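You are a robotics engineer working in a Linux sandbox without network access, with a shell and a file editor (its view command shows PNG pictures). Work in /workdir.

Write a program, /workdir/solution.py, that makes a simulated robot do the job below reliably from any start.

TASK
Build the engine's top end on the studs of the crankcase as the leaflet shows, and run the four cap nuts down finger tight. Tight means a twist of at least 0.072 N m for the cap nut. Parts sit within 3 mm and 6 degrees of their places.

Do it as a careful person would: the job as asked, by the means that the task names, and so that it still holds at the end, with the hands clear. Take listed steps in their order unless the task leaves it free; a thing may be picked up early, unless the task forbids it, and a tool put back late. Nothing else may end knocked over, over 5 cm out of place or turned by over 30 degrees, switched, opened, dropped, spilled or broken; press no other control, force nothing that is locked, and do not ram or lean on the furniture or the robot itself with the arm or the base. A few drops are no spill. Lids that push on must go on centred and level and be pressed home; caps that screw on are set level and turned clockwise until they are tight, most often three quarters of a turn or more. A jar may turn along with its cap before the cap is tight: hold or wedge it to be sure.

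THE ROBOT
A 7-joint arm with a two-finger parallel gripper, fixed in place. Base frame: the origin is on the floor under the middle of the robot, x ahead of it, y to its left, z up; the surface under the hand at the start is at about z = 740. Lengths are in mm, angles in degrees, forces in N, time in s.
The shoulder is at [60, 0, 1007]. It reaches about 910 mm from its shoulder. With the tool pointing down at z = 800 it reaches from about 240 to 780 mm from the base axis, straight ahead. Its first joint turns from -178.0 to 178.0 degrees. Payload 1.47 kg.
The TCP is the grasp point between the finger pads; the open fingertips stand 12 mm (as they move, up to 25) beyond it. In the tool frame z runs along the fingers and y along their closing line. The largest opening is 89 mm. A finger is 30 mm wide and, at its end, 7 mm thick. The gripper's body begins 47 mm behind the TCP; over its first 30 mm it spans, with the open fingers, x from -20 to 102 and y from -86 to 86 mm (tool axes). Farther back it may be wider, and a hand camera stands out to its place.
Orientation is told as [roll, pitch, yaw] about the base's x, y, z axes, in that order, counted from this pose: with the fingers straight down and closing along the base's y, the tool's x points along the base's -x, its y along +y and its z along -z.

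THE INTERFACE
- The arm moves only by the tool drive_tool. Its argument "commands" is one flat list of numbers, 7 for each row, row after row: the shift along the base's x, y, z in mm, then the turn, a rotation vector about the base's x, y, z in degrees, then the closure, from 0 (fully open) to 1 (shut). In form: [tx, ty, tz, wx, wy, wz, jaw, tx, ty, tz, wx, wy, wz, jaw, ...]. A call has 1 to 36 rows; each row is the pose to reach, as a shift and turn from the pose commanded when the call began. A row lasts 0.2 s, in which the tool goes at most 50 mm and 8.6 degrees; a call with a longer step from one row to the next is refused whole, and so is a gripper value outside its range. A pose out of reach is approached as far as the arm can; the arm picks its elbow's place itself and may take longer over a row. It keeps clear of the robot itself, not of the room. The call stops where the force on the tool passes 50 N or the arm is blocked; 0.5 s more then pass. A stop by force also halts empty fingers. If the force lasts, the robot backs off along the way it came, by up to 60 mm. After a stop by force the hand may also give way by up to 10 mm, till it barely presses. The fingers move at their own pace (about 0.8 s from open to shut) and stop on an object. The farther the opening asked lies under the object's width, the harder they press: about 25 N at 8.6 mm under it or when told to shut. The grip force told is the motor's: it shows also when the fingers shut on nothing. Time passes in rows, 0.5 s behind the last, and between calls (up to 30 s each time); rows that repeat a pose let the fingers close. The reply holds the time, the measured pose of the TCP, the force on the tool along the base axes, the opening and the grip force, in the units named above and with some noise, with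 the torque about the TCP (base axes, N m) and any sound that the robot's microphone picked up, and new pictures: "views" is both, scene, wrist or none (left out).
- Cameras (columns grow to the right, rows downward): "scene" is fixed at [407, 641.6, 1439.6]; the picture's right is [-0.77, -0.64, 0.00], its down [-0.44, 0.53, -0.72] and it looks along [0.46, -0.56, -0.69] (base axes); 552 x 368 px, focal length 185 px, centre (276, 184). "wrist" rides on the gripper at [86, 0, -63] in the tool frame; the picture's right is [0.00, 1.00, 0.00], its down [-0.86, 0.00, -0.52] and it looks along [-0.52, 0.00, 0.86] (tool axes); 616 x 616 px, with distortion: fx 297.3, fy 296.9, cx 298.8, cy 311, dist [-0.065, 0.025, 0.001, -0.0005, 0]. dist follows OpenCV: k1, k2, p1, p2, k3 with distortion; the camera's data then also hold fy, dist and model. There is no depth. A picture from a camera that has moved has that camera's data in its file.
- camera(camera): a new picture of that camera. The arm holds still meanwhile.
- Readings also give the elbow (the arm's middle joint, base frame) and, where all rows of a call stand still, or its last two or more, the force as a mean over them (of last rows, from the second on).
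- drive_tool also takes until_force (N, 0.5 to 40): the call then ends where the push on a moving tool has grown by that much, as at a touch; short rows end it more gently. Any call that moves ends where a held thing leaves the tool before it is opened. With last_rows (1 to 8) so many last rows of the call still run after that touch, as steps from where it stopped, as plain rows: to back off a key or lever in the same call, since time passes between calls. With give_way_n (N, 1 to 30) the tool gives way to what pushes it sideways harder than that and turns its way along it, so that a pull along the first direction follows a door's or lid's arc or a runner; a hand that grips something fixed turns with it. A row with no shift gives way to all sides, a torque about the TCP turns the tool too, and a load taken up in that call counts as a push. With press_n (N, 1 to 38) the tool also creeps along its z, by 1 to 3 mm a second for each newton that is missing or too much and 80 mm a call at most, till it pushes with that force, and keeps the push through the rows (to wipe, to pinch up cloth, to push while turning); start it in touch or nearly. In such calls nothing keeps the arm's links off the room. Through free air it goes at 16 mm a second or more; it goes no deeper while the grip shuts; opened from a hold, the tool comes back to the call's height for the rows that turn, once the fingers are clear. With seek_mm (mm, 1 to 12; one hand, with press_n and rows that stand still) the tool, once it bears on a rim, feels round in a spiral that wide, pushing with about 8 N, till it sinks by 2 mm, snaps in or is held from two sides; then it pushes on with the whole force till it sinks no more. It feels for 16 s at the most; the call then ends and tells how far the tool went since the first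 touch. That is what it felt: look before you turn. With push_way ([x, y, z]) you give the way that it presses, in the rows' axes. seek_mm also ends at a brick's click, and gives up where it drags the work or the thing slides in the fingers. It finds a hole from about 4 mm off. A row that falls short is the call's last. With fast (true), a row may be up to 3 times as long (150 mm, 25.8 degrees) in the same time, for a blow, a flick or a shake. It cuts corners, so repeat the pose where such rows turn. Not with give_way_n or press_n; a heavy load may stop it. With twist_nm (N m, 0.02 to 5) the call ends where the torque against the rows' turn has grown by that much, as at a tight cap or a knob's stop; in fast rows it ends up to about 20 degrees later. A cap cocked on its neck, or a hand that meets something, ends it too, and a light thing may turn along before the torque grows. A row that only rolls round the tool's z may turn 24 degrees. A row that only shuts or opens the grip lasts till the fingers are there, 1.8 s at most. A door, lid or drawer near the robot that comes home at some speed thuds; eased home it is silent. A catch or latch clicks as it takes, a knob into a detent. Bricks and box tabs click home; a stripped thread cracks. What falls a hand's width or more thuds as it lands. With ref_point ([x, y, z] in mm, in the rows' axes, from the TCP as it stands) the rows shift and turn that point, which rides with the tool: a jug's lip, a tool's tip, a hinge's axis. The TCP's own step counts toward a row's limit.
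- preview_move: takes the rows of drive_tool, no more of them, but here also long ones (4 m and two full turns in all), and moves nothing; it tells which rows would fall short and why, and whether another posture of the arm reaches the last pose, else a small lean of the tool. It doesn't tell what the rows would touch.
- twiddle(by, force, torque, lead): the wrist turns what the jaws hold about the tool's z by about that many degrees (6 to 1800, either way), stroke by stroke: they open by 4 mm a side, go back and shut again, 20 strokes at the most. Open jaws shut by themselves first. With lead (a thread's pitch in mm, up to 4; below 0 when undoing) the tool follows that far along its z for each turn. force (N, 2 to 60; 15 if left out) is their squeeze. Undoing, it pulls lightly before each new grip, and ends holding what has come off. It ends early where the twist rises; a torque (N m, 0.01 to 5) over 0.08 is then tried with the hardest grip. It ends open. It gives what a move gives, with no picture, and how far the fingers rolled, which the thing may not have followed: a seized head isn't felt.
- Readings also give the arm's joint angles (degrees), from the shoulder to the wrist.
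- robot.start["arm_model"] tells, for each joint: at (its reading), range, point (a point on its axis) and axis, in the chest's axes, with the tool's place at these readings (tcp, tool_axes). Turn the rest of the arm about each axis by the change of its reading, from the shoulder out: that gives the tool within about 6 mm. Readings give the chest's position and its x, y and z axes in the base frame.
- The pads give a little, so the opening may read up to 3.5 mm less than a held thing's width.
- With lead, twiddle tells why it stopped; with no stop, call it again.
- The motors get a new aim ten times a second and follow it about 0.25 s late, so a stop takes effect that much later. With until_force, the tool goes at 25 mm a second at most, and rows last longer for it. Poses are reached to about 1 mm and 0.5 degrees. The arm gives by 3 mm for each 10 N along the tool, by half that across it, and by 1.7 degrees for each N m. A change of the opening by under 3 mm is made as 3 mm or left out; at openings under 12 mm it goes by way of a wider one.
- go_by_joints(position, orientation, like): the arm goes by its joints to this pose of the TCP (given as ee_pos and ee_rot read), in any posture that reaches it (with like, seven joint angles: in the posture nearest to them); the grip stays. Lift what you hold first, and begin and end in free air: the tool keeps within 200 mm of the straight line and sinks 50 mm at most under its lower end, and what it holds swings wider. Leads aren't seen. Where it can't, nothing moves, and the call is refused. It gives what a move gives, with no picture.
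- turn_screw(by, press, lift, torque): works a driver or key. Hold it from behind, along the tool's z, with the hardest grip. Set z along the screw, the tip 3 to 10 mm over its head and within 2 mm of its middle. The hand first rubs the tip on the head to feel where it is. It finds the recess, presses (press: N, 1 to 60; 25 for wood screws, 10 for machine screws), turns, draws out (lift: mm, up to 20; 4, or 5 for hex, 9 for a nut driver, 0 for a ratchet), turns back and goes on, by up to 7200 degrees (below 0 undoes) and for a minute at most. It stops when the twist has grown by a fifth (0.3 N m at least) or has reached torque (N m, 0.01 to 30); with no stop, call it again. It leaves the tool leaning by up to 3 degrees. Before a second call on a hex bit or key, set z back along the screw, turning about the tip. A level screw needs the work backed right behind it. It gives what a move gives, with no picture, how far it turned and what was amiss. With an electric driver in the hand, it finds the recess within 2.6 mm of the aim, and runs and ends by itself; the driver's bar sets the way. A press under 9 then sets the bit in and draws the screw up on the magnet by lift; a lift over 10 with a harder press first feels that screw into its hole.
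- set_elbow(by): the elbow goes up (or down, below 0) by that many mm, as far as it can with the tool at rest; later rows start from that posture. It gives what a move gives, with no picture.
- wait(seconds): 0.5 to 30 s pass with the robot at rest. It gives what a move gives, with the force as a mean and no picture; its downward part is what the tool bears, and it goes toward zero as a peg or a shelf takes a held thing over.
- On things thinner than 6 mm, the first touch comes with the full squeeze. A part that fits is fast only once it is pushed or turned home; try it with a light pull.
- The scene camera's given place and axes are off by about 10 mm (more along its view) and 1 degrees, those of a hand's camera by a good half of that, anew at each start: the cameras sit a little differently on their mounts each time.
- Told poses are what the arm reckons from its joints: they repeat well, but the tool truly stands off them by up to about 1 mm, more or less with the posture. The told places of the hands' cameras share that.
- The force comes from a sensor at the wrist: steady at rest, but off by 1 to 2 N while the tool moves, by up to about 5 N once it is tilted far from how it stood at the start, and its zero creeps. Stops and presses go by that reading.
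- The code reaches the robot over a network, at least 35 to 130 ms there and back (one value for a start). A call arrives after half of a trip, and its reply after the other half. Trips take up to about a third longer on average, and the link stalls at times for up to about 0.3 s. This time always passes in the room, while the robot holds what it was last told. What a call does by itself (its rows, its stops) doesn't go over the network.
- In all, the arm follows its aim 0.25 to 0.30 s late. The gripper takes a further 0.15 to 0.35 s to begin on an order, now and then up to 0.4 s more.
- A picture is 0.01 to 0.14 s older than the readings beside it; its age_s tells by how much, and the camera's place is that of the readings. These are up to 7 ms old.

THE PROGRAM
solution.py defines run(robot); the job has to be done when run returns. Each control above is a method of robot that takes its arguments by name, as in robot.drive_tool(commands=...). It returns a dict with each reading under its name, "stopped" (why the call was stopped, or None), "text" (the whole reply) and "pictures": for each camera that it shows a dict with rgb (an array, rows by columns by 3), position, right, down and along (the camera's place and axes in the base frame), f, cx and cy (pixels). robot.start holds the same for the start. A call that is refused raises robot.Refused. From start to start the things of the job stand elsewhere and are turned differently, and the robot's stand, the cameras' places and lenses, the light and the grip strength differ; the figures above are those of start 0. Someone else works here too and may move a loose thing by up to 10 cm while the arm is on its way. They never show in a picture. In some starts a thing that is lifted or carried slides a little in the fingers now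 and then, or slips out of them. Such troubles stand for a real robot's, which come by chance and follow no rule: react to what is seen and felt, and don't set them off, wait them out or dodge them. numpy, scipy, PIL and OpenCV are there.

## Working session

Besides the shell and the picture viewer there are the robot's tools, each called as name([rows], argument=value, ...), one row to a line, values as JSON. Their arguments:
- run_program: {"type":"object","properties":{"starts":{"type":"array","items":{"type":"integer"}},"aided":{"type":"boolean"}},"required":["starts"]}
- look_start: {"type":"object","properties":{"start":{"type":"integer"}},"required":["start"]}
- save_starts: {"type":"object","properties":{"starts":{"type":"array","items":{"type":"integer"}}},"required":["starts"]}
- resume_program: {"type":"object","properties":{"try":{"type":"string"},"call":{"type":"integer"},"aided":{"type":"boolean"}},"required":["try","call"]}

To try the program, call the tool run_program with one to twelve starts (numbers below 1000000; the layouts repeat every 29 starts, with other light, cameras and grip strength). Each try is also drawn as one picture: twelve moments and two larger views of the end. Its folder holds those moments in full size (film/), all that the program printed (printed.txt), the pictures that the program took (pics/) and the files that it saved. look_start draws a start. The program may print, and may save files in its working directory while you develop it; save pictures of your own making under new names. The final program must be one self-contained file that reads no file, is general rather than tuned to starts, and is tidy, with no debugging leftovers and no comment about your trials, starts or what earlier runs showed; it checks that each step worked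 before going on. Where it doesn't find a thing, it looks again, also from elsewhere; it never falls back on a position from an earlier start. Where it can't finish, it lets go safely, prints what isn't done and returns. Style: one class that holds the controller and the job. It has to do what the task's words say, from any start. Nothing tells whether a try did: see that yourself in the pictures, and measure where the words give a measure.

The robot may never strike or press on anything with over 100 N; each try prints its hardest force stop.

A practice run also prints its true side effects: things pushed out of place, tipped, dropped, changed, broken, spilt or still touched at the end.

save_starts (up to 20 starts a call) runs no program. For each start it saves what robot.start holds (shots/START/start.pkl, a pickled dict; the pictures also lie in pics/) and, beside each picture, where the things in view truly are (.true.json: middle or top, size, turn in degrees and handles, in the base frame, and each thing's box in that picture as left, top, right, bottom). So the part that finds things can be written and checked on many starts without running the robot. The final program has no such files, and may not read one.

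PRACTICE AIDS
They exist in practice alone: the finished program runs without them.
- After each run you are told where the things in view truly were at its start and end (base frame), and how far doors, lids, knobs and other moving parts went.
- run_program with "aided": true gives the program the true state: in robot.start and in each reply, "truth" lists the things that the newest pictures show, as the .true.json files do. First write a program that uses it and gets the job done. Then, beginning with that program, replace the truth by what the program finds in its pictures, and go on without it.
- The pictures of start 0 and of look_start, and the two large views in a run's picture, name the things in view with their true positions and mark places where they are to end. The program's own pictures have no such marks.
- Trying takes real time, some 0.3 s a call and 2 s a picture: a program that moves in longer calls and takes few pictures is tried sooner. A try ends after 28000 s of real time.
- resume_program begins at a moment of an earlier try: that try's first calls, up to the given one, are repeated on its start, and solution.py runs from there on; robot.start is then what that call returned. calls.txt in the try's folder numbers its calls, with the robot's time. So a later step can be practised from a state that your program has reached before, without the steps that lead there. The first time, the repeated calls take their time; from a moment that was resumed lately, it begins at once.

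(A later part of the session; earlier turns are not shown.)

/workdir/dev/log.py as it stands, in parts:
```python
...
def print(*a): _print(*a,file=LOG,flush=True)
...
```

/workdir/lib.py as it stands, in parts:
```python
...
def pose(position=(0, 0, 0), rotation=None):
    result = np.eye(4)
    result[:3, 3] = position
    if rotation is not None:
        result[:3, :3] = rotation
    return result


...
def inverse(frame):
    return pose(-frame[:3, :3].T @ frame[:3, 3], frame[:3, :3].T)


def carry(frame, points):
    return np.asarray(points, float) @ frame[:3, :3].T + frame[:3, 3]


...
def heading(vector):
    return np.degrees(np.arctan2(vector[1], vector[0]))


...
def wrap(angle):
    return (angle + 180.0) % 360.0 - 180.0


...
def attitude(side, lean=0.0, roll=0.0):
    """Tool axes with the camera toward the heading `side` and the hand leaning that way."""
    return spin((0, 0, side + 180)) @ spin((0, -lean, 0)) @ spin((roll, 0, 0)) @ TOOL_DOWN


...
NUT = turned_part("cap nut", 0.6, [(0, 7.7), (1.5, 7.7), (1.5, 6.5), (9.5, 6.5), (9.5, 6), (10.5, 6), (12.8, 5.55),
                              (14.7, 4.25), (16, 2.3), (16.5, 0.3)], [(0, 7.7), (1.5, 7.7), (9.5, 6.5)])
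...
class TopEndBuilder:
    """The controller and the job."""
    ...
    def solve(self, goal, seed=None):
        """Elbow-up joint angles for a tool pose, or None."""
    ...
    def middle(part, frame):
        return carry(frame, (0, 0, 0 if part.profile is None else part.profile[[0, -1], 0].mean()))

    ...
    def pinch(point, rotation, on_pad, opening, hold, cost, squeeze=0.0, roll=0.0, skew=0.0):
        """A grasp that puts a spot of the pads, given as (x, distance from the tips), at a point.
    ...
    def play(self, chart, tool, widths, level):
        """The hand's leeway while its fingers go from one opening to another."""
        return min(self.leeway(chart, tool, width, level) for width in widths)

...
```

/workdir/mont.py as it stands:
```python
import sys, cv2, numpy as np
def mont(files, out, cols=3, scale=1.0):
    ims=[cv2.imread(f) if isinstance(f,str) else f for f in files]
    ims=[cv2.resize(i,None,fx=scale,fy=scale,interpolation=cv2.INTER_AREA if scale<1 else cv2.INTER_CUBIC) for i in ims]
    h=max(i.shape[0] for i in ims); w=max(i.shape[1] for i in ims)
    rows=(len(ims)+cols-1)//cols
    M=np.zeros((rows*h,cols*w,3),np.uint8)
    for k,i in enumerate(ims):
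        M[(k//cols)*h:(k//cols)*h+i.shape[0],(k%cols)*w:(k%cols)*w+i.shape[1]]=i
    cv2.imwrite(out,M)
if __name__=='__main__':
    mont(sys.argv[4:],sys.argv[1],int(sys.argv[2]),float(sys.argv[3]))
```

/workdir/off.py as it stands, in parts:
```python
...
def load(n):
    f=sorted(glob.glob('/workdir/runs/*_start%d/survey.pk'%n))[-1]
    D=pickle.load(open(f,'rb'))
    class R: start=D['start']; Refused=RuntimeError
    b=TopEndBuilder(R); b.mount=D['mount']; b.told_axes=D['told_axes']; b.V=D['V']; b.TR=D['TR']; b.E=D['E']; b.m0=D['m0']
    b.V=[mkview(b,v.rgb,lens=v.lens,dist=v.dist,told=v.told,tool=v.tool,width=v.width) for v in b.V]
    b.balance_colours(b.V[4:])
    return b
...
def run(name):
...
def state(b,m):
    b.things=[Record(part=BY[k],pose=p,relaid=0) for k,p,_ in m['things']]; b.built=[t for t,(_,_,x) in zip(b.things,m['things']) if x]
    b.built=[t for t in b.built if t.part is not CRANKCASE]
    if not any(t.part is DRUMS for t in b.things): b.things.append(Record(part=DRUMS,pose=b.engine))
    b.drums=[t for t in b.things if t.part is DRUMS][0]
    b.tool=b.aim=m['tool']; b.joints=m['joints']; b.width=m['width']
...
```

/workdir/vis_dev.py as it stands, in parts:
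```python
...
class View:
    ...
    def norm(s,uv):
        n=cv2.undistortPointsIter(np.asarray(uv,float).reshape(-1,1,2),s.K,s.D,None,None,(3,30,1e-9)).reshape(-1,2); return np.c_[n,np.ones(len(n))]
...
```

```bash
cd /workdir && cat src/05_parts.py src/45_relief.py; cat runs/062_start258/log.txt | cut -c1-150 | sed -n 1,400p | grep -v '^ *[0-9]* look' | tail -80
```

```text
def stroke(vertices, z=0.0):
    """Points and tangents along a line of (x, y) vertices."""
    vertices = np.c_[vertices, np.full(len(vertices), z)]
    pieces = []
    for start, end in zip(vertices, vertices[1:]):
        count = int(np.linalg.norm(end - start) / 2.5) + 1
        parts = (np.arange(count)[:, None] + 0.5) / count
        pieces.append(np.c_[start + parts * (end - start), np.tile(unit(end - start), (count, 1))])
    return np.vstack(pieces)


def ring(x, y, radius, z=0.0):
    angles = np.linspace(0, 2 * np.pi, int(2 * radius) + 12, endpoint=False)
    cos, sin, zero = np.cos(angles), np.sin(angles), np.zeros_like(angles)
    return np.c_[x + radius * cos, y + radius * sin, z + zero, -sin, cos, zero]


def both_sides(vertices, z=0.0):
    return [stroke(np.multiply(vertices, (1, side)), z) for side in (1, -1)]


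def window(left, right, half):
    return both_sides([(left, 0), (left, half - 2), (left + 2, half), (right - 2, half), (right, half - 2), (right, 0)])


def box(left, right, half, top=0.0, y=0.0, depth=0.0):
    return corners((left, y - half, top - depth), (right, y + half, top))


def prism_of(lines, top, bottom):
    outline = cv2.convexHull(np.float32(np.vstack(lines)[:, :2]))
    return np.array([(x, y, z) for x, y in cv2.approxPolyDP(outline, 0.7, True)[:, 0] for z in (top, bottom)])


def flat_part(name, height, lines, solids, tint=None):
    """A part known by the lines of its top face. A solid is a convex outline followed by its openings."""
    return Record(name=name, height=height, lines=np.vstack(lines), solids=solids, tint=tint, profile=None, least=0.5)


def turned_part(name, least, profile, rims):
    """A part known by its (z, radius) profile and the rims that show; its origin is on its axis."""
    profile = np.array(profile, float)
    cloud = np.vstack([ring(0, 0, radius, z) for z, radius in profile])[:, :3]
    return Record(name=name, height=profile[-1, 0], lines=np.vstack([ring(0, 0, radius, z) for z, radius in rims]),
                  solids=[[cloud]], tint=None, profile=profile, least=least)


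def gasket(name, height, openings, lines, tint):
    outlines = [np.vstack(outline)[:, :3] for outline in [RIM] + openings]
    return flat_part(name, height, RIM + WIDE_HOLES + sum(openings, lines), [outlines], tint)


DECK, PISTON_TOP, STUD_TIP = 100.0, 39.0, 153.5
STUDS = np.array([(28.0, 27.0), (-28.0, -27.0), (28.0, -27.0), (-28.0, 27.0)])
RIM = both_sides([(-63.1, 0), (-62.1, 23.8), (-58.2, 27.2), (-50.5, 28.1), (-43.4, 31), (-34.4, 36.3), (-15, 37.1),
                  (15, 37.1), (34.5, 35.9), (37.3, 32.4), (38.3, 0)])
RIM_BAND = np.vstack(RIM)[:, :3] * (0.94, 0.91, 1) - (0.7, 0, 0)
TUNNEL = window(-55.7, -42.2, 20.6)
WIDE_HOLES = [ring(x, y, 5.1) for x, y in STUDS]
HOLES = [ring(x, y, 3.5) for x, y in STUDS]
BOSSES = [ring(x, y, 8.0) for x, y in STUDS]
RAILS = (-135, -89, -23, 23, 89, 135)

BASE_GASKET = gasket("base gasket", 1.0, [TUNNEL, [ring(0, 0, 28.2)]], [], (-0.35, 0.3))
FIRE_GASKET = gasket("fire ring gasket", 1.5, [TUNNEL, [ring(0, 0, 25.2)]], [ring(0, 0, 28.5)], (0.07, 0.05))
COVER_GASKET = gasket("cover gasket", 1.0, [window(-55.7, 28, 18.6)], [], (0.72, 0.75))
BARREL = flat_part("barrel", 76.0, RIM + TUNNEL + WIDE_HOLES[:2] + HOLES[2:] + [ring(0, 0, 25.0)],
                   [[box(-63, 47.5, 46, depth=76)]])
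HEAD = flat_part("head", 52.0,
                 RIM + HOLES + both_sides([(-56, 0), (-56, 16.7), (-54, 18.7), (-38, 18.7), (-38, 13)])
                 + both_sides([(-28, 13), (-28, 18.7), (16, 18.7), (16, 13)]) + both_sides([(27.7, 0), (27.7, 16)]),
                 [[box(-63, 47.5, 46, depth=52), box(-27, 15, 18.7)], [box(-27, 15, 18.7, -19.5)]])
COVER = flat_part("cover", 25.0,
                  [boss[np.abs(boss[:, 1]) > 22] for boss in BOSSES] + HOLES
                  + both_sides([(-58.4, 0), (-58.4, 21.5), (-35, 21.5)]) + both_sides([(-21, 21.5), (21, 21.5)])
                  + both_sides([(31.5, 0), (31.5, 19)]),
                  [[box(-63, 38, 37, -21, depth=4)], [box(-59, 32, 22)]] + [[boss[:, :3]] for boss in BOSSES])
BLOCK = flat_part("block", 12.0,
                  both_sides([(-145, 0), (-145, 42), (145, 42), (145, 0)])
                  + [ring(x, 20, 5.1) for x in (-128, -88, -48, -8)],
                  [[box(-145, 145, 42)]] + [[box(x - 5, x + 5, 3.5, 7, y)] for x in (62, 116) for y in (-11, 11)])
RACK = flat_part("rack", 12.0,
                 [stroke([(side * 52, y - 4), (side * 66, y - 4), (side * 66, y + 4), (side * 52, y + 4)])
                  for y in RAILS for side in (-1, 1)]
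                 + [stroke([(x, -130), (x, 130)], -6) for x in (-64, -54, 54, 64)],
                 [[box(-66, 66, 4, 0, y)] for y in RAILS] + [[box(x - 5, x + 5, 139, -5)] for x in (-59, 59)])
CASE_BODY = (-66, 52, 55, 81)
CASE_BLOCKS = ((-100, 88, 72, 8), (-13, 2, 69, 43), (-60, 50, 62, 50), CASE_BODY, (-66, 44, 43, 91), (-64, 39, 38, DECK))
CASE_POSTS = ([(x, y, 7.5, 14) for x in (-88, 76) for y in (-60, 60)] + [(x, y, 3, DECK + STUD_TIP) for x, y in STUDS]
              + [(0, 0, 25, DECK + PISTON_TOP)])
CRANKCASE = flat_part("crankcase", DECK, RIM + TUNNEL + [ring(0, 0, 25.0, PISTON_TOP)],
                      [[box(left, right, half, top - DECK)] for left, right, half, top in CASE_BLOCKS]
                      + [[ring(x, y, radius, top - DECK)[:, :3]] for x, y, radius, top in CASE_POSTS])
DRUM_SIZES, DRUM_AXIS = ((52, 74, 34), (-88, -66, 38), (-93, -88, 9)), -50.0
DRUMS = flat_part("the crankcase's round ends", 0.0, RIM,
                  [[box(left, right, radius * bearing(angle)[0], DRUM_AXIS + radius * bearing(angle + 15)[1])]
                   for left, right, radius in DRUM_SIZES for angle in range(0, 90, 15)])
FIXTURES = (CRANKCASE, DRUMS, BLOCK, RACK)
DOWEL = turned_part("dowel", 0.35, [(0, 5), (16, 5)], [(0, 5), (16, 5), (16, 3.4), (0, 3.4)])
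NUT = turned_part("cap nut", 0.6, [(0, 7.7), (1.5, 7.7), (1.5, 6.5), (9.5, 6.5), (9.5, 6), (10.5, 6), (12.8, 5.55),
                              (14.7, 4.25), (16, 2.3), (16.5, 0.3)], [(0, 7.7), (1.5, 7.7), (9.5, 6.5)])
CAMSHAFT = turned_part("camshaft", 0.35, [(-39, 15.5), (-34, 15.5), (-34, 7), (-23, 7), (-23, 13), (-15, 13), (-15, 7),
                                    (-5, 7), (-5, 10), (5, 10), (5, 7), (13, 7), (13, 10), (23, 10), (23, 7), (31, 7),
                                    (31, 13), (39, 13)],
                       [(-39, 15.5), (-34, 15.5), (-23, 13), (-15, 13), (-5, 10), (5, 10), (13, 10), (23, 10),
                        (31, 13), (39, 13)])
SPROCKET = np.vstack([ring(0, 0, radius, -36.5)[:, :3] for radius in (10, 13)])
END_FOR_END = pose((0, 0, 16), TOOL_DOWN)
GASKETS, CASTINGS = (BASE_GASKET, FIRE_GASKET, COVER_GASKET), (BARREL, HEAD, COVER)
STACK = ([(DOWEL, pose((*stud, -8))) for stud in STUDS[:2]]
         + [(BASE_GASKET, pose((0, 0, 1))), (BARREL, pose((0, 0, 65)))]
         + [(DOWEL, pose((*stud, 57))) for stud in STUDS[:2]]
         + [(FIRE_GASKET, pose((0, 0, 66.5))), (HEAD, pose((0, 0, 118.5))),
            (CAMSHAFT, pose((-14.3, 0, 118), ON_ITS_SIDE)), (COVER_GASKET, pose((0, 0, 119.5))),
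            (COVER, pose((0, 0, 144.5)))]
         + [(NUT, pose((*stud, 144.5))) for stud in STUDS])
STRIPS = {BASE_GASKET: (10, 9), FIRE_GASKET: (13, 12), COVER_GASKET: (10, 18.5)}
TOUCH_SPOTS = {COVER: [(-45, 0, 0), (-12, 0, 0), (20, 0, 0)], BARREL: [(0, -31, 0), (0, 31, 0), (32, 0, 0), (-34, 0, 0)],
               HEAD: [(0, -28, 0), (0, 28, 0), (33, 0, 0)]}
DRAG_PRESS = {BARREL: 20, HEAD: 20, COVER: 9}
METALS = {NUT: brass_of, DOWEL: steel_of, **dict.fromkeys(CASTINGS, casting_of)}
FINS = both_sides([(-63, 0), (-62, 25), (-58, 35), (-51, 41), (-38, 45), (0, 46), (43, 45), (47, 40), (47.5, 0)])
HULLS = {BARREL: [prism_of(RIM, 0, -64), prism_of(FINS, -4, -60), prism_of([ring(0, 0, 28)], -64, -76)],
         HEAD: [prism_of(RIM, 0, -52), prism_of(FINS, -11, -49)],
         COVER: [prism_of(RIM, -21, -25), box(-59, 32, 22, depth=21)] + [prism_of([boss], 0, -21) for boss in BOSSES]}
UNDERSIDES = {BARREL: [((0, 0, -71), way, 72, 56) for way in (0, 90)], HEAD: [((-59.4, 0, -45), 90, 14, 7.4)],
              COVER: [((-59.4, 0, -22), 90, 22, 7.4)]}
TOPPLES = [spin(turn) for turn in ((90, 0, 0), (-90, 0, 0), (0, 90, 0), (0, -90, 0), (180, 0, 0), (0, 0, 0))]
NUT_LYING, NUT_LEANING = 98.0, 33.0
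RESTS = {NUT: {0: 0, 10: 0.3, 20: 1, 30: 2.5, NUT_LYING: 7, 80: 8, 120: 8},
         DOWEL: {0: 0, 10: 1, 18: 3, 90: 7}, CAMSHAFT: {90: 0}}
LEAFLET_LEAN, LEAFLET_HEIGHT = 26.0, 270.0
MARGINS, CRAMPED = (1, 3, 6, 10, 16, 24), (3.0, 1.2, 0.4, 0.0)
BOWL = np.vstack([ring(0, 0, np.sin(angle), -np.cos(angle))[:, :3] for angle in np.radians([10, 30, 50, 70, 90])])
FOREARM = np.array([(0, 28), (0, 62), (45, 20), (45, 60), (90, 15), (90, 55), (135, 30), (180, 8), (225, 0), (270, 0)]
                   + [(along, -8) for along in (0, 30, 60, 90, 135, 180)])
JOINT_RESERVE = np.array([(57, 57), (10, 10), (10, 10), (18, 15), (15, 15), (10, 10), (18, 18)])
TALLEST, CRUISE, CEILING, FARTHEST = 85.0, 310.0, 440.0, 930.0
HOVER, SLANT_IN, WITHDRAWAL, DOWEL_FALL = 22.0, 35.0, 60.0, 26.0
DETOUR, AWKWARD = 7.0, 25.0
ASKEW, TOPPLED = 12.0, 55.0
NUT_TWIST = 0.12
PRESSING_WIDTH, ARM_GIVE = 65.0, 0.15
AREA, SEARCHED = np.array([560, 460]), np.array([400, 320])


@functools.cache
def bulk(part):
    """Points all over a part's outside, or over the box that holds it."""
    cloud = np.vstack([solid[0] for solid in part.solids])
    if part.profile is not None:
        return cloud
    low, high = cloud.min(0), cloud.max(0)
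    xs, ys = (np.linspace(a, b, int((b - a) / 12) + 2) for a, b in zip(low[:2], high))
    return np.array(list(itertools.product(xs, ys, (-part.height, 0))))


def tilted(thing, least):
    """Whether a thing is a casting that is tilted by more than so much."""
    return thing.part in CASTINGS and angle_between(thing.pose[:3, 2], UP) > least

    # ------------------------------------------------------------------ the relief of the bench

    def cells(self, points):
        """Column and row in the relief, which has a cell for each square millimetre."""
        return carry(self.to_cells, points)[..., :2]

    def lookup(self, relief, points):
        cells = np.clip(np.round(self.cells(points)).astype(int), 0, 2 * AREA)
        return relief[cells[..., 1], cells[..., 0]]

    def headroom(self, relief, frame, points):
        """The least height over the relief of points that are given in a frame."""
        frame = np.float32(self.to_cells @ frame)
        column, row, z = frame[:3, :3] @ points.T + frame[:3, 3:]
        cells = cv2.remap(relief, column[None], row[None], cv2.INTER_NEAREST, borderMode=cv2.BORDER_REPLICATE)
        return float((z - cells[0]).min())

    def relief(self, without=()):
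        """The height of whatever stands at each place."""
        heights = self.ground.copy()
        for thing in self.things:
            if thing in without:
                continue
            for solid in thing.part.solids:
                clouds = [carry(thing.pose, cloud) for cloud in solid]
                outlines = [cv2.convexHull(np.round(16 * self.cells(cloud)).astype(np.int32)) for cloud in clouds]
                left, low, width, height = np.array(cv2.boundingRect(outlines[0])) // 16 + (0, 0, 2, 2)
                patch = heights[max(low, 0):max(low + height, 0), max(left, 0):max(left + width, 0)]
                if patch.size:
                    outlines = [outline - 16 * np.int32([max(left, 0), max(low, 0)]) for outline in outlines]
                    top = cv2.fillPoly(np.zeros_like(patch), outlines, clouds[0][:, 2].max(), shift=4)
                    np.maximum(patch, top, out=patch)
        return heights

    def in_sight(self, relief, eye, points):
        """Whether nothing in the relief stands between the eye and each point."""
        rays = points[..., None, :] + np.arange(12, 200, 8.0)[:, None] * unit(eye - points)[..., None, :]
        return np.all(self.lookup(relief, rays) < rays[..., 2], -1)

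    def chart_clutter(self, views):
        """Enters all that is neither bare bench nor a known thing: the leaflets, far off, and low clutter."""
        grid = self.lattice(self.area, *AREA, 4)
        bare = np.zeros(grid.shape[:2], np.uint8)
        for view in views:
            shades, seen = self.rectify(view, grid)
            tint = tint_of(shades)
            bare += seen & (tint[..., 0] < 0.5 * tint[..., 1] - 0.13)
        bare = cv2.morphologyEx((bare > 1).astype(np.uint8), cv2.MORPH_OPEN, disc(1))
        wide = cv2.morphologyEx(bare, cv2.MORPH_OPEN, disc(3))
        top = cv2.fillConvexPoly(np.zeros_like(bare), cv2.convexHull(cv2.findNonZero(wide)), 1)
        self.ground[:] = self.bench
        known = cv2.dilate((self.lookup(self.relief(), grid) > self.bench).astype(np.uint8), disc(3))
        clutter = cv2.morphologyEx(top * (1 - bare) * (1 - known), cv2.MORPH_OPEN, disc(2))
        far = cv2.morphologyEx((1 - bare) * (1 - known), cv2.MORPH_OPEN, disc(8))
        far[:(AREA[1] + 150) // 4] = 0
        slope = np.cumsum(np.maximum.accumulate(far, 0), 0) * 4 / np.tan(np.radians(LEAFLET_LEAN))
        heights = np.maximum(22.0 * clutter, np.minimum(slope, LEAFLET_HEIGHT))
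        self.ground[:] = self.bench + cv2.resize(heights, self.ground.shape[::-1], interpolation=cv2.INTER_NEAREST)
        self.bench_top = cv2.resize(top, self.ground.shape[::-1], interpolation=cv2.INTER_NEAREST)

    def chart(self, without=()):
        """The relief, widened by each of the margins."""
        layers = [self.relief(without)]
        for growth in np.diff(MARGINS, prepend=0):
            layers.append(cv2.dilate(layers[-1], disc(growth)))
        return layers[1:]

    def close_chart(self, without):
        """A chart for tight places: its first layer has no margin."""
        return [self.relief(without)] + self.chart(without)

    def leeway(self, chart, tool, width, level, joints=None, load=None):
        """How far the hand could sink before it comes too near to anything; wider margins at a higher level."""
        fingers, body = hand_points(round(width))
        groups = [(tool, fingers, level, 0.5), (tool, body, level + 1, MARGINS[level + 1])]
        if load is not None:
            groups.append((tool, np.float32(load), level + 1, 0.0))
        if joints is not None:
            _, points, axes = self.forward(joints)
            hub = carry(tool, [(0, 0, z) for z in (-175, -210, -245, -280)])
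            balls = np.vstack([hub, (hub[1] + points[5]) / 2, points[5] - FOREARM @ axes[4:6]])
            groups.append((pose(), np.float32(balls[:, None] + 42 * BOWL).reshape(-1, 3), max(level + 1, 2), 6.0))
        return min(self.headroom(chart[layer], frame, points) - under for frame, points, layer, under in groups)

    def drum_gap(self, points):
        """How near points come to the crankcase's round ends, which overhang its plate."""
        x, y, z = carry(inverse(self.engine), points).T
        return min(np.maximum(np.hypot(y, z - DRUM_AXIS) - radius, np.maximum(left - x, x - right)).min()
                   for left, right, radius in DRUM_SIZES)

    def case_gap(self, tool, width, fineness=3):
        """How near the hand comes to any part of the crankcase; below zero, how deep it is in it."""
        points = carry(tool, np.vstack(hand_points(round(width), fineness)))
        x, y, z = (carry(inverse(self.engine), points) + DECK * UP).T
        gaps = [np.max([left - x, x - right, np.abs(y) - half, z - top], 0) for left, right, half, top in CASE_BLOCKS]
        gaps += [np.maximum(np.hypot(x - a, y - b) - radius, z - top) for a, b, radius, top in CASE_POSTS]
        return min(np.min(gaps), self.drum_gap(points))
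2175   confirm 0.90 [0. 0. 0.] 
2184   held w17.8
2206   parked cap nut [197, -81, 3] r510
2222   locate cap nut [194, -85, 0] r505 moved 5.3 
2222   take cap nut lean -0 roll 0 open 26 cost 0.0 seat 
2232   confirm 0.96 [-0.2  0.  -0.2] 
2242   held w11.9
2246   inspect [0. 0. 0.] [0. 0. 0.] 
      #925 twidd z1017.1 F[0.8, 0.5, 0.0] w19.2 None {'fingers rolled': 720.0, 'strokes': 6}
      #931 twidd z1014.7 F[0.4, 0.6, -0.2] w19.2 None {'fingers rolled': 720.0, 'strokes': 6}
      #935 twidd z1012.3 F[0.5, 0.9, -0.1] w19.2 None {'fingers rolled': 720.0, 'strokes': 6}
      #938 twidd z1012.4 F[0.5, 0.6, -0.1] w19.2 the twist at the wrist rose to the torque asked for {'fingers rolled': 2.0, 'strokes': 2}
2420   tight at -0.5
2432   fitted 0.87 [0.2 0.2 0. ] tilt 0.0
2432   examined True 
2432 == cap nut #947 real 2325
2449   locate cap nut [7, -72, 8] r466 moved 0.4 
2449   DRAG cap nut [7, -72, 8] r466 [  5.7 -32.5   0. ] [0.2 0.3]
      #963 drive z779.5 F[0.1, 0.0, 0.5] w0.0 stopped in row 9: the force on the tool changed by as much as was asked; the commanded pose now lies on 
2480   rubbed [ -3.5 -83.9 -60.5] -> [  23.4 -102.4  -70.7] [ 0.6  0.2 -0.1]
2517   locate cap nut [17, -72, 8] r467 moved 24.5 
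2535   locate cap nut [17, -72, 8] r467 moved 0.3 
2535   DRAG cap nut [17, -72, 8] r467 [ -0. -21.   0.] [0.2 0.3]
      #1003 drive z776.0 F[0.1, -0.3, 0.4] w0.0 stopped in row 8: the force on the tool changed by as much as was asked; the commanded pose now lies o
2572   rubbed [ 15.8 -89.1 -64. ] -> [  30.8 -104.   -71.9] [ 0.1  0.4 -0.1]
2608   locate cap nut [16, -72, 8] r467 moved 21.5 
2624   locate cap nut [16, -72, 8] r467 moved 0.0 
2624   DRAG cap nut [16, -72, 8] r467 [ -0. -27.   0.] [0.2 0.3]
      #1037 drive z775.6 F[-0.1, -0.2, 0.2] w0.0 stopped in row 8: the force on the tool changed by as much as was asked; the commanded pose now lies 
2659   rubbed [ 28.4 -84.5 -64.4] -> [  46.4 -101.7  -73.4] [0.  3.  4.7]
2696   locate cap nut [16, -72, 8] r467 moved 25.8 
2714   locate cap nut [16, -72, 8] r467 moved 0.5 
2714   DRAG cap nut [16, -72, 8] r467 [ -0. -27.   0.] [0.2 0.3]
      #1072 drive z855.4 F[0.5, -0.4, 0.0] w0.0 stopped in row 6: the force on the tool changed by as much as was asked; the commanded pose now lies o
something is in the hand's way down; trying again
2799 stock bk0.99 rk0.77 ct0.89
2813   locate cap nut [16, -71, 8] r468 moved 1.0 
2813   take cap nut lean 12 roll 0 open 21 cost 20.2 PARK 
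2832   confirm 0.94 [0.5 0.  0. ] 
      #1114 drive z774.2 F[0.3, -1.5, 3.7] w0.0 stopped in row 1: the force on the tool passed its limit at 50 N (the readings are from after the stop
the fingers did not get the cap nut; trying again
2902 stock bk0.98 rk0.79 ct0.88
2920   locate cap nut [15, -71, 8] r468 moved 0.3 
2920   take cap nut lean 12 roll 0 open 19 cost 22.7 PARK 
2950   confirm 0.95 [ 1.   0.2 -0.2] 
the fingers did not get the cap nut; trying again
3014 stock bk1.00 rk0.76 ct0.75
3030   locate cap nut [19, -70, 8] r469 moved 1.8 
3030   take cap nut lean 12 roll 0 open 25 cost 24.7 PARK 
3048   confirm 0.88 [3.8 4.  1.5] 
the cap nut may have been moved; trying again
3104 stock bk0.99 rk0.81 ct0.68
3123   locate cap nut [19, -70, 8] r469 moved 1.5 
3123   take cap nut lean 12 roll 0 open 19 cost 30.8 PARK 
3162   held w11.9
3186   parked cap nut [197, -81, 3] r510
3198   locate cap nut [196, -82, 0] r508 moved 2.9 
3198   take cap nut lean -0 roll 0 open 26 cost 0.2 seat 
3210   confirm 0.96 [0.5 0.2 0. ] 
3220   held w14.0
3225   inspect [0. 0. 0.] [0. 0. 0.] 
      #1292 drive z1019.1 F[0.5, 1.8, -0.9] w14.0 stopped in row 12: the force on the tool changed by as much as was asked; the commanded pose now lie
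      #1293 twidd z1018.1 F[0.7, 0.8, -0.2] w21.7 None {'stops so far': '1, the hardest at 50 N', 'fingers rolled': 720.0, 'strokes': 6}
      #1299 twidd z1016.3 F[0.3, 0.5, 0.3] w21.7 None {'stops so far': '1, the hardest at 50 N', 'fingers rolled': 720.0, 'strokes': 6}
      #1305 twidd z1013.2 F[0.5, 0.7, 0.2] w21.3 None {'stops so far': '1, the hardest at 50 N', 'fingers rolled': 720.0, 'strokes': 6}
      #1309 twidd z1013.3 F[0.7, 0.7, -0.1] w19.2 the twist at the wrist rose to the torque asked for {'stops so far': '1, the hardest at 50 N', 'fing
3402   tight at +0.4
3414   fitted 0.89 [-0.   0.7  0. ] tilt 0.0
3414   examined True 
3414 == recheck #1318
      #1331 twidd z1013.7 F[0.6, 0.3, 0.1] w19.2 the twist at the wrist rose to the torque asked for {'stops so far': '1, the hardest at 50 N', 'finge
3444   tight at +0.8
      #1345 twidd z1013.0 F[0.5, 0.4, -0.4] w21.3 the twist at the wrist rose to the torque asked for {'stops so far': '1, the hardest at 50 N', 'fing
3472   tight at +0.1
      #1362 twidd z1012.7 F[0.6, 0.3, 0.1] w21.3 the twist at the wrist rose to the torque asked for {'stops so far': '1, the hardest at 50 N', 'finge
3502   tight at -0.2
      #1376 twidd z1013.2 F[0.6, 0.3, 0.2] w20.6 the twist at the wrist rose to the torque asked for {'stops so far': '1, the hardest at 50 N', 'finge
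3529   tight at +0.3
The top end is built and its four cap nuts are tight.
real 3168 cpu 497 MB 314
```

View /workdir/v/a.png

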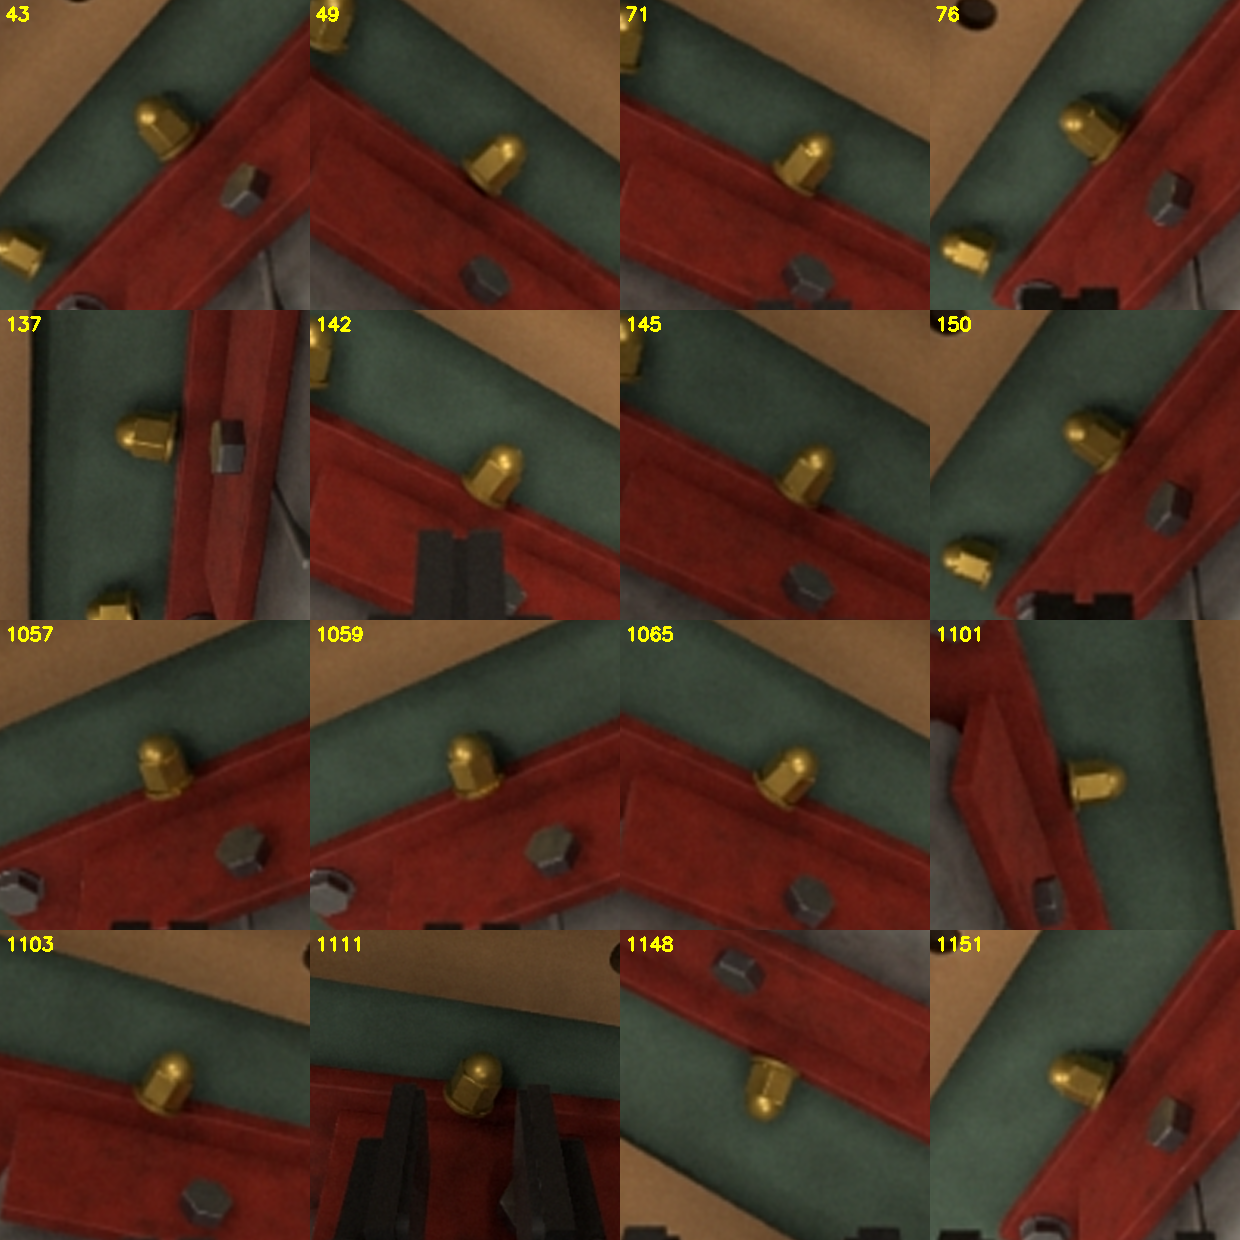

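```bash
cd /workdir && grep -n "cap nut" runs/062_start258/log.txt | head -30 | cut -c1-140; cat > /tmp/n1.py <<'E'
import sys; sys.path.insert(0,'/workdir')
from off import *
b=run('062_start258')
L=[m for m in b.M if m['tag'] in('locate',) and m['info'][0]=='cap nut' and np.linalg.norm(carry(inverse(b.area),m['info'][1][:3,3])[:2]-(12,-80))<45]
for m in (L[1],L[-8]):
    state(b,m)
    t=min((t for t in b.things if t.part is NUT),key=lambda t:np.linalg.norm(t.pose[:3,3]-m['info'][1][:3,3])); t.pose=m['info'][1]
    print(m['n'],len(b.built),carry(inverse(b.area),b.middle(NUT,t.pose)),'axis',heading(t.pose[:3,2]),'az',heading(t.pose[:3,3]-b.shoulder))
    chart=b.chart([t]); mid=b.middle(NUT,t.pose); ax=heading(t.pose[:3,2])
    for side in (ax,ax+15,ax-15):
      for lean in (0,15,25,35):
        for x in (0,-6,-11,6,11,14):
            g=b.pinch(carry(t.pose,(0,0,2)),attitude(side,lean),(x,4),15.4+8,15.4,0)
            j=b.solve(g.tool)
            pl=b.play(chart,g.tool,(g.opening,g.hold),0)
            if pl>-g.spare-3: print(round(side-ax),lean,x,'play %.1f spare %.1f'%(pl,g.spare),None if j is None else np.round(j))
print(b.arm.limits)
E
python3 /tmp/n1.py
```

```text
4:  87 shut in cap nut [10, -74, 8] r464
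5: 135   locate cap nut [10, -74, 8] r464 moved 0.8 
6: 135   DRAG cap nut [10, -74, 8] r464 [  5.2 -29.5   0. ] [0.2 0.3]
9: 210   locate cap nut [9, -73, 8] r465 moved 27.3 
10: 210 shut in cap nut [9, -73, 8] r465
11: 240   locate cap nut [10, -73, 8] r466 moved 0.8 
12: 240   DRAG cap nut [10, -73, 8] r466 [  5.2 -29.5   0. ] [0.2 0.3]
15: 316   locate cap nut [9, -73, 8] r465 moved 29.0 
16: 316 shut in cap nut [9, -73, 8] r465
17: 347   locate cap nut [9, -73, 8] r466 moved 0.4 
18: 347   DRAG cap nut [9, -73, 8] r466 [  4.7 -26.6   0. ] [0.2 0.3]
21: 421   locate cap nut [8, -72, 8] r466 moved 27.0 
22: 421 shut in cap nut [8, -72, 8] r466
23: 451   locate cap nut [8, -72, 8] r466 moved 0.5 
24: 451   DRAG cap nut [8, -72, 8] r466 [  4.7 -26.6   0. ] [0.2 0.3]
27: 527   locate cap nut [7, -72, 8] r466 moved 25.6 
28: 527 shut in cap nut [7, -72, 8] r466
29: 558   locate cap nut [8, -84, 8] r454 moved 12.4 
30: 558   DRAG cap nut [8, -84, 8] r454 [ -0. -30.   0.] [0. 0.]
33: 644   locate cap nut [46, -81, 8] r463 moved 28.6 
92:1136   locate cap nut [-280, 16, 14] r606 moved 1.0 
93:1136   take cap nut lean -0 roll 0 open 26 cost 7.0 PARK 
96:1177   parked cap nut [-264, -168, 0] r436
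141:1523 == cap nut #724 real 1594
142:1549   locate cap nut [-265, -169, 0] r436 moved 1.1 
143:1549   take cap nut lean -0 roll 0 open 26 cost 0.0 seat 
153:1757 == cap nut #772 real 1782
154:1781   locate cap nut [192, -79, 0] r509 moved 1.1 
155:1781   take cap nut lean -0 roll 0 open 26 cost 0.0 seat 
166:1998 == cap nut #818 real 1977
49 0 [  9.07 -82.53   6.75] axis -147.00000000000003 az 36.92611713073609
15 0 -11 play 2.1 spare 3.0 [ 37.  17.  -0. 133.  -0.  30. 169.]
1101 14 [ 14.23 -80.01   6.75] axis -145.0 az 36.3579212409459
15 15 -11 play -4.3 spare 3.1 [ 38.  14.   0. 145.  24.   7. 144.]
[[-175.  175.]
 [-116.  118.]
 [-175.  175.]
 [  -3.  181.]
 [-175.  175.]
 [ -95.  178.]
 [-175.  175.]]
```

```bash
cd /workdir && cat > /tmp/n2.py <<'E'
import sys; sys.path.insert(0,'/workdir')
from off import *
D=[]
for d in sorted(glob.glob('runs/06[02]*')):
    M=pickle.load(open(d+'/meta.pk','rb'))
    class R: start=M['start']; Refused=RuntimeError
    b=TopEndBuilder(R)
    for m in M['meta']:
        j=b.solve(m['tool'])
        if j is not None: D.append((j[6],m['joints'][6],m['joints'][2],m['joints'][5],m['tag']=='confirm'))
D=np.array(D); e=wrap(D[:,1]-D[:,0])*np.sign(D[:,0])
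for lo,hi in ((0,60),(60,120),(120,145),(145,180)):
  for c in (0,1):
    k=(abs(D[:,0])>=lo)&(abs(D[:,0])<hi)&(D[:,4]==c)
    print(lo,hi,c,k.sum(),np.round(np.percentile(e[k],[0,1,5,25,50,75,95,99,100]),1))
print(np.abs(D[:,1]).max())
E
python3 /tmp/n2.py; grep -n "posture(\|JOINT_RESERVE\|strain(" src/*.py | cut -c1-170; cat dev/x2.py dev/restore.py
```

```text
0 60 0 1041 [-13.2  -7.8  -5.3  -1.4  -0.1   0.7   4.4   6.1  10. ]
0 60 1 214 [-9.1 -7.5 -5.2 -2.3 -0.   2.1  6.4  8.5 58.3]
60 120 0 1217 [-10.5  -7.8  -4.8  -1.1  -0.1   0.5   3.1   4.9  10.4]
60 120 1 127 [-9.5 -8.9 -7.6 -2.8 -0.3  1.3  5.5  8.   8.2]
120 145 0 446 [-11.   -9.2  -5.8  -2.1  -0.3   0.3   3.6   5.8   8.1]
120 145 1 41 [-12.  -11.7 -10.9  -5.8  -0.8   0.    2.1   3.2   3.7]
145 180 0 126 [-34.9 -34.6 -10.3  -1.7  -0.6  -0.1   1.2   3.2   4.9]
145 180 1 27 [-14.  -12.7  -8.8  -4.2  -0.7   0.4   1.9   2.5   2.7]
158.1
src/05_parts.py:138:JOINT_RESERVE = np.array([(57, 57), (10, 10), (10, 10), (18, 15), (15, 15), (10, 10), (18, 18)])
src/20_motion.py:41:    def posture(self, goal, seed=None, spare=1.0):
src/20_motion.py:46:        low, high = (self.arm.limits + spare * JOINT_RESERVE * (1, -1)).T
src/20_motion.py:50:    def strain(joints):
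src/20_motion.py:56:        joints = self.posture(tool)
src/55_travel.py:11:                if (joints := self.posture(tool, last.joints, spare)) is not None:
src/57_looking.py:17:            joints = None if self.barred(tool) else self.posture(tool)
src/57_looking.py:18:            if joints is not None and not self.strain(joints) and self.clears(skyline, tool, joints):
src/60_grasps.py:177:        joints = self.posture(tool)
src/60_grasps.py:228:            if (joints := self.posture(grasp.tool)) is None:
src/60_grasps.py:236:                grasp.cost, grasp.seats = grasp.cost + self.strain(joints) + plan.cost, plan.seats
src/60_grasps.py:269:            joints = self.posture(shifted(above, HOVER * UP))
src/60_grasps.py:270:            if joints is not None and (lower := self.posture(low, joints)) is not None:
src/60_grasps.py:271:                cost += abs(joints[6]) / 200 + self.strain(joints) / 2
src/60_grasps.py:340:                    and (part.tint or not self.strain(self.solve(tool))):
def run(robot):
    cv2.setNumThreads(1)
    b=Dev(robot); restore(b,'060_start219',261)
    seat=b.engine@STACK[3][1]
    t=next(t for t in b.things if t.part is BARREL)
    for k in range(4):
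        F=b.examine(BARREL,seat); t.pose=F
        if b.sits(t,seat): print('SITS'); break
        try: b.coax(t,seat)
        except Exception: print(traceback.format_exc()); break

def restore(b,name,n):
    D=pickle.load(open('/workdir/runs/%s/meta.pk'%name,'rb')); b.mount,b.told_axes,b.area,b.engine=D['mount'],D['told_axes'],D['area'],D['engine']
    b.arm=TopEndBuilder(Record(start=D['start'])).arm; b.shoulder=b.arm.points[0]
    b.to_cells=shifted(inverse(b.area),(*AREA,740.))
    b.ground,b.bench_top=pickle.load(open('/workdir/runs/%s/ground.pk'%name,'rb')); BY={p.name:p for p in list(TRUE)+[CRANKCASE,DRUMS]}
    m=[m for m in D['meta'] if m['n']<=n][-1]; b.things=[Record(part=BY[k],pose=p,relaid=0) for k,p,_ in m['things']]; b.built=[t for t,(_,_,x) in zip(b.things,m['things']) if x and t.part is not CRANKCASE]
    if not any(t.part is DRUMS for t in b.things): b.things.append(Record(part=DRUMS,pose=b.engine))
    b.drums=[t for t in b.things if t.part is DRUMS][0]
    pickle.dump((b.ground,b.bench_top),open('ground.pk','wb')); b.jaw=max(0,1-b.width/FULL_OPEN); b.scans=1; b.snap(); b.balance_colours([b.expose(cv2.imread(f)[:,:,::-1]) for f in sorted(__import__('glob').glob('/workdir/runs/%s/pics/*_wrist.png'%name))[4:12]])
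def which(robot,runs):
    import glob
    for f in sorted(glob.glob('/workdir/runs/%s_start*/meta.pk'%runs)):
        if np.allclose(pickle.load(open(f,'rb'))['start']['ee_pos'],robot.start['ee_pos'],atol=.5): return f.split('/')[-2]
```

```bash
cd /workdir && cat src/57_looking.py; cat src/10_init.py
```

```text
    # ------------------------------------------------------------------ looking about

    def look(self, point, distance=215.0, slant=28.0, side=None, unlike=()):
        """A picture of a point: from about that far, that slant and that side, as reach and room allow."""
        skyline, relief, options = self.skyline(), self.relief(), []
        side, spots = heading(self.aim[:3, 0]) if side is None else side, point + ring(0, 0, 4.5, -4)[::3, :3]
        for turn, tilt, farther in itertools.product(range(-180, 180, 30), range(-30, 51, 10), (0, 45, 100)):
            direction = np.sin(np.radians(tilt)) * bearing(side + turn) + np.cos(np.radians(tilt)) * UP
            cost = abs(abs(tilt) - slant) / 10 + abs(tilt - CAMERA_PITCH) / 40 + farther / 40 + abs(turn) / 100
            cost += 10 * any(angle_between(direction, view.eye[:3, 3] - point) < 35 for view in unlike)
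            eye = point + (distance + farther) * direction
            cost += 7 * (1 - self.in_sight(relief, eye, spots).mean())
            options.append((cost, eye, side + turn, tilt))
        for _, *stand in sorted(options, key=first):
            tool = self.camera_pose(*stand)
            joints = None if self.barred(tool) else self.posture(tool)
            if joints is not None and not self.strain(joints) and self.clears(skyline, tool, joints):
                self.travel(tool)
                return self.snap()
        raise Mishap("there is no place to look from")

    def look_round(self, part, frame, count):
        """Pairs of pictures of a part from different sides; pictures are taken as they are needed."""
        point = np.r_[self.middle(part, frame)[:2], carry(frame, bulk(part))[:, 2].max()]
        views = [self.look(point)]
        for _ in range(count):
            views.append(self.look(point, unlike=views))
            yield from ([view, views[-1]] for view in views[-2:-4:-1])

    def find_stand(self):
        """Looks round for the red plate under the crankcase; its place becomes the middle of the work area."""
        self.overviews.append(self.snap())
        foot, ahead = self.shoulder * (1, 1, 0), heading(self.tool[:3, 3] - self.shoulder)
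        for turns in ((-35, 0, 35), (75, -75), (-115, 115)):
            for turn in turns:
                goal = self.camera_pose(foot + 450 * bearing(ahead + turn) + (self.bench + 490) * UP, ahead + turn + 25, 8)
                if (joints := self.solve(goal)) is not None and self.swing(goal, joints):
                    self.overviews.append(self.snap())
            self.balance_colours(self.overviews)
            score, self.area = self.spot_plate(self.overviews)
            if score > 200:
                self.to_cells = shifted(inverse(self.area), (*AREA, self.bench))
                return
        raise Mishap("the crankcase is not in sight")

    def spot_plate(self, views):
        """The score of the best match for the plate's red border, and the engine's frame on the bench by it."""
        grid = self.lattice(flat(*self.shoulder[:2], self.bench + 8), 800, 800, 4)
        red, count = 0.0, 1e-3
        for view in views:
            shades, seen = self.rectify(view, grid)
            tint = tint_of(shades)
            red, count = red + (seen & (tint[..., 0] > 0.8) & (tint[..., 1] < 0.35)), count + seen
        red, matches = np.minimum(1, 2 * red / count).astype(np.float32), []
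        for yaw in range(0, 180, 3):
            local = np.abs(self.lattice(flat(0, 0, 0, -yaw), 140, 140, 4))
            outside = np.maximum(local[..., 0] - 93, local[..., 1] - 72)
            score = cv2.filter2D(red, -1, np.float32(np.abs(outside + 11) < 11) - (np.abs(outside - 15.5) < 9.5))
            matches.append((score.max(), grid.reshape(-1, 3)[score.argmax()], yaw))
        score, centre, yaw = max(matches, key=first)
        yaw += 180 * (bearing(yaw + 90) @ (centre - self.shoulder) < 0)
        return score, flat(*centre[:2], self.bench, yaw) @ pose((5, 0, 0))

    def scan(self):
        """Pictures of the whole work area, from other places each time."""
        shift, views = 45 * (self.scans > 0) * bearing(137 * self.scans), []
        for index, (x, y) in enumerate([(-255, -130), (-255, 130), (-85, 130), (-85, -130),
                                        (85, -130), (85, 130), (255, 130), (255, -130)]):
            point = carry(self.area, shift + (x, y, 0))
            side = heading(point - self.shoulder) + 70 * (-1) ** (index + self.scans + 1)
            views.append(self.look(point, 385, 8, side))
        self.scans += 1
        return views

    def look_about(self, point, **options):
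        views = []
        for turn in (-135, -45, 45, 135):
            views.append(self.look(point, side=heading(point - self.shoulder) + turn, unlike=views, **options))
        return views

    def scan_engine(self):
        """Pictures of the crankcase and what stands close round it, from four sides."""
        return self.look_about(carry(self.area, (0, 0, DECK + 100)))

    def survey(self):
        """Finds the crankcase, trues the camera, and finds all the parts."""
        self.find_stand()
        beyond = np.arange(-AREA[1], AREA[1] + 1.0)[:, None] + np.zeros(2 * AREA[0] + 1) - 190
        self.ground = np.float32(self.bench + np.clip(beyond / np.tan(np.radians(LEAFLET_LEAN)), 0, LEAFLET_HEIGHT))
        case = Record(part=CRANKCASE, pose=shifted(self.area, DECK * UP))
        self.things = [case]
        views = self.scan()
        self.balance_colours(views)
        close = self.scan_engine()
        self.overviews += views + close
        if self.calibrate(self.overviews) < 200:
            raise Mishap("the pictures have too little in common to true the camera")
        guess = shifted(self.spot_plate(views + close)[1], DECK * UP)
        case.pose, share = self.fit_part(close, CRANKCASE, guess, (6, 6, 1, 0.1, 0.1, 3), (12, 8, 5, 3, 2))
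        if share < 0.4:
            raise Mishap("the crankcase's deck is not made out")
        self.engine = flat(*case.pose[:2, 3], self.bench + DECK, heading(case.pose[:3, 0]))
        self.drums = Record(part=DRUMS, pose=self.engine)
        self.things.append(self.drums)
        self.take_stock(views + close)
        return True

    def take_stock(self, views):
        """Forgets where the loose things were, and finds them in the pictures."""
        self.things = [thing for thing in self.things if self.stays_put(thing)]
        zone = Record(frame=self.area, half=SEARCHED)
        for finder, parts in ((self.detect, (BLOCK, RACK, *CASTINGS)), (self.detect_toppled, CASTINGS),
                              (self.detect, (*GASKETS, CAMSHAFT, NUT, DOWEL))):
            for part in parts:
                if count := (4 if part in (NUT, DOWEL) else 1) - sum(thing.part is part for thing in self.things):
                    self.things += finder(views, part, zone, count)
        self.chart_clutter(self.overviews + views)

    def on_engine(self, thing):
        return thing.pose[2, 3] > self.bench + DECK - 15

    def stays_put(self, thing):
        """Whether a thing is on the engine for certain; the fitted nuts can feign another one between them."""
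        return self.on_engine(thing) and (thing.part is not NUT or self.on_stud(thing.pose[:3, 3]))

    def on_stud(self, point):
        return np.linalg.norm(carry(inverse(self.engine), point)[:2] - STUDS, axis=1).min() < 5

    def locate(self, thing):
        """Measures a thing from close by, and once more if it turns up off the place that was looked at."""
        part = thing.part
        for _ in range(3):
            middle = self.middle(part, thing.pose)
            zone = Record(frame=flat(*middle[:2], self.bench), half=[np.abs(bulk(part)).max() + 25] * 2)
            finds = (self.detect(views, part, zone, anew=thing) for views in self.look_round(part, thing.pose, 2))
            found = None if tilted(thing, ASKEW) else next(filter(None, finds), None)
            if part in CASTINGS and (not found or part in self.fallen and found[0].score < 0.8):
                views = self.look_about(carry(thing.pose, bulk(part)).mean(0), distance=260, slant=42)
                found = self.detect_toppled(views, part, zone, anew=thing) or found
            if not found:
                break
            thing.pose = found[0].pose
            if np.linalg.norm(self.middle(part, thing.pose) - middle) < 15:
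                return
        self.doubtful.append(middle)
        raise Mishap(f"the {part.name} is not where it was seen")

    def confirm(self, thing):
        """A last look from between the fingers, unless the thing was found at this place again after such a look."""
        relief, middle = self.relief([thing]), self.middle(thing.part, thing.pose)
        if tilted(thing, TOPPLED) or any(np.linalg.norm(middle - place) < 4 for place in self.questioned):
            return
        views = [self.snap()]
        if thing.part in CASTINGS or self.showing(views, middle - 5 * UP, relief):
            seen = self.weigh(views, thing.part, thing.pose, relief)
            aside = np.cross(self.middle(thing.part, seen.pose) - middle, unit(middle - views[0].eye[:3, 3]))
            if seen.score < thing.part.least * (1 if thing.part in CASTINGS else 0.5) or np.linalg.norm(aside) > 4.5:
                self.questioned.append(middle)
                raise Mishap(f"the {thing.part.name} may have been moved")

    def examine(self, part, seat):
        """The pose of a part that is on its seat or has stuck over it; None if the pictures show none."""
        for views in self.look_round(part, seat, 4):
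            score, frame = self.find_fitted(views, part, seat)
            if score > part.least:
                return frame
        return None

    def sits(self, thing, seat):
        off = self.middle(thing.part, thing.pose) - self.middle(thing.part, seat)
        errors = np.hypot(*off[:2]), abs(off[2]), angle_between(thing.pose[:3, 2], seat[:3, 2])
        return np.all(np.less(errors, (4, 3.5, 6) if thing.part is CAMSHAFT else (3, 2.3, 4.5)))


class TopEndBuilder:
    """The controller and the job."""

    def __init__(self, robot):
        self.robot = robot
        start = robot.start
        self.read(start)
        self.jaw = 0.0
        self.aim = self.tool
        model = start["arm_model"]
        chest = np.array(start["chest position"])
        self.arm = Record(at=np.array(model["at"]), limits=np.array(model["range"]),
                          points=np.array(model["point"]) + chest, axes=unit(model["axis"]),
                          tool=self.tool.copy())
        self.shoulder = self.arm.points[0]
        self.mount = self.told_axes = None
        self.balance = np.ones(3, np.float32)
        self.bench = 740.0
        self.area = self.to_cells = self.engine = self.drums = self.ground = None
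        self.bench_top = np.zeros(2 * AREA[::-1] + 1, np.uint8)
        self.overviews = []
        self.things = []
        self.built = []
        self.held = self.strayed = None
        self.fallen = set()
        self.failed = []
        self.unreached = []
        self.doubtful = []
        self.questioned = []
        self.scans = 0
```

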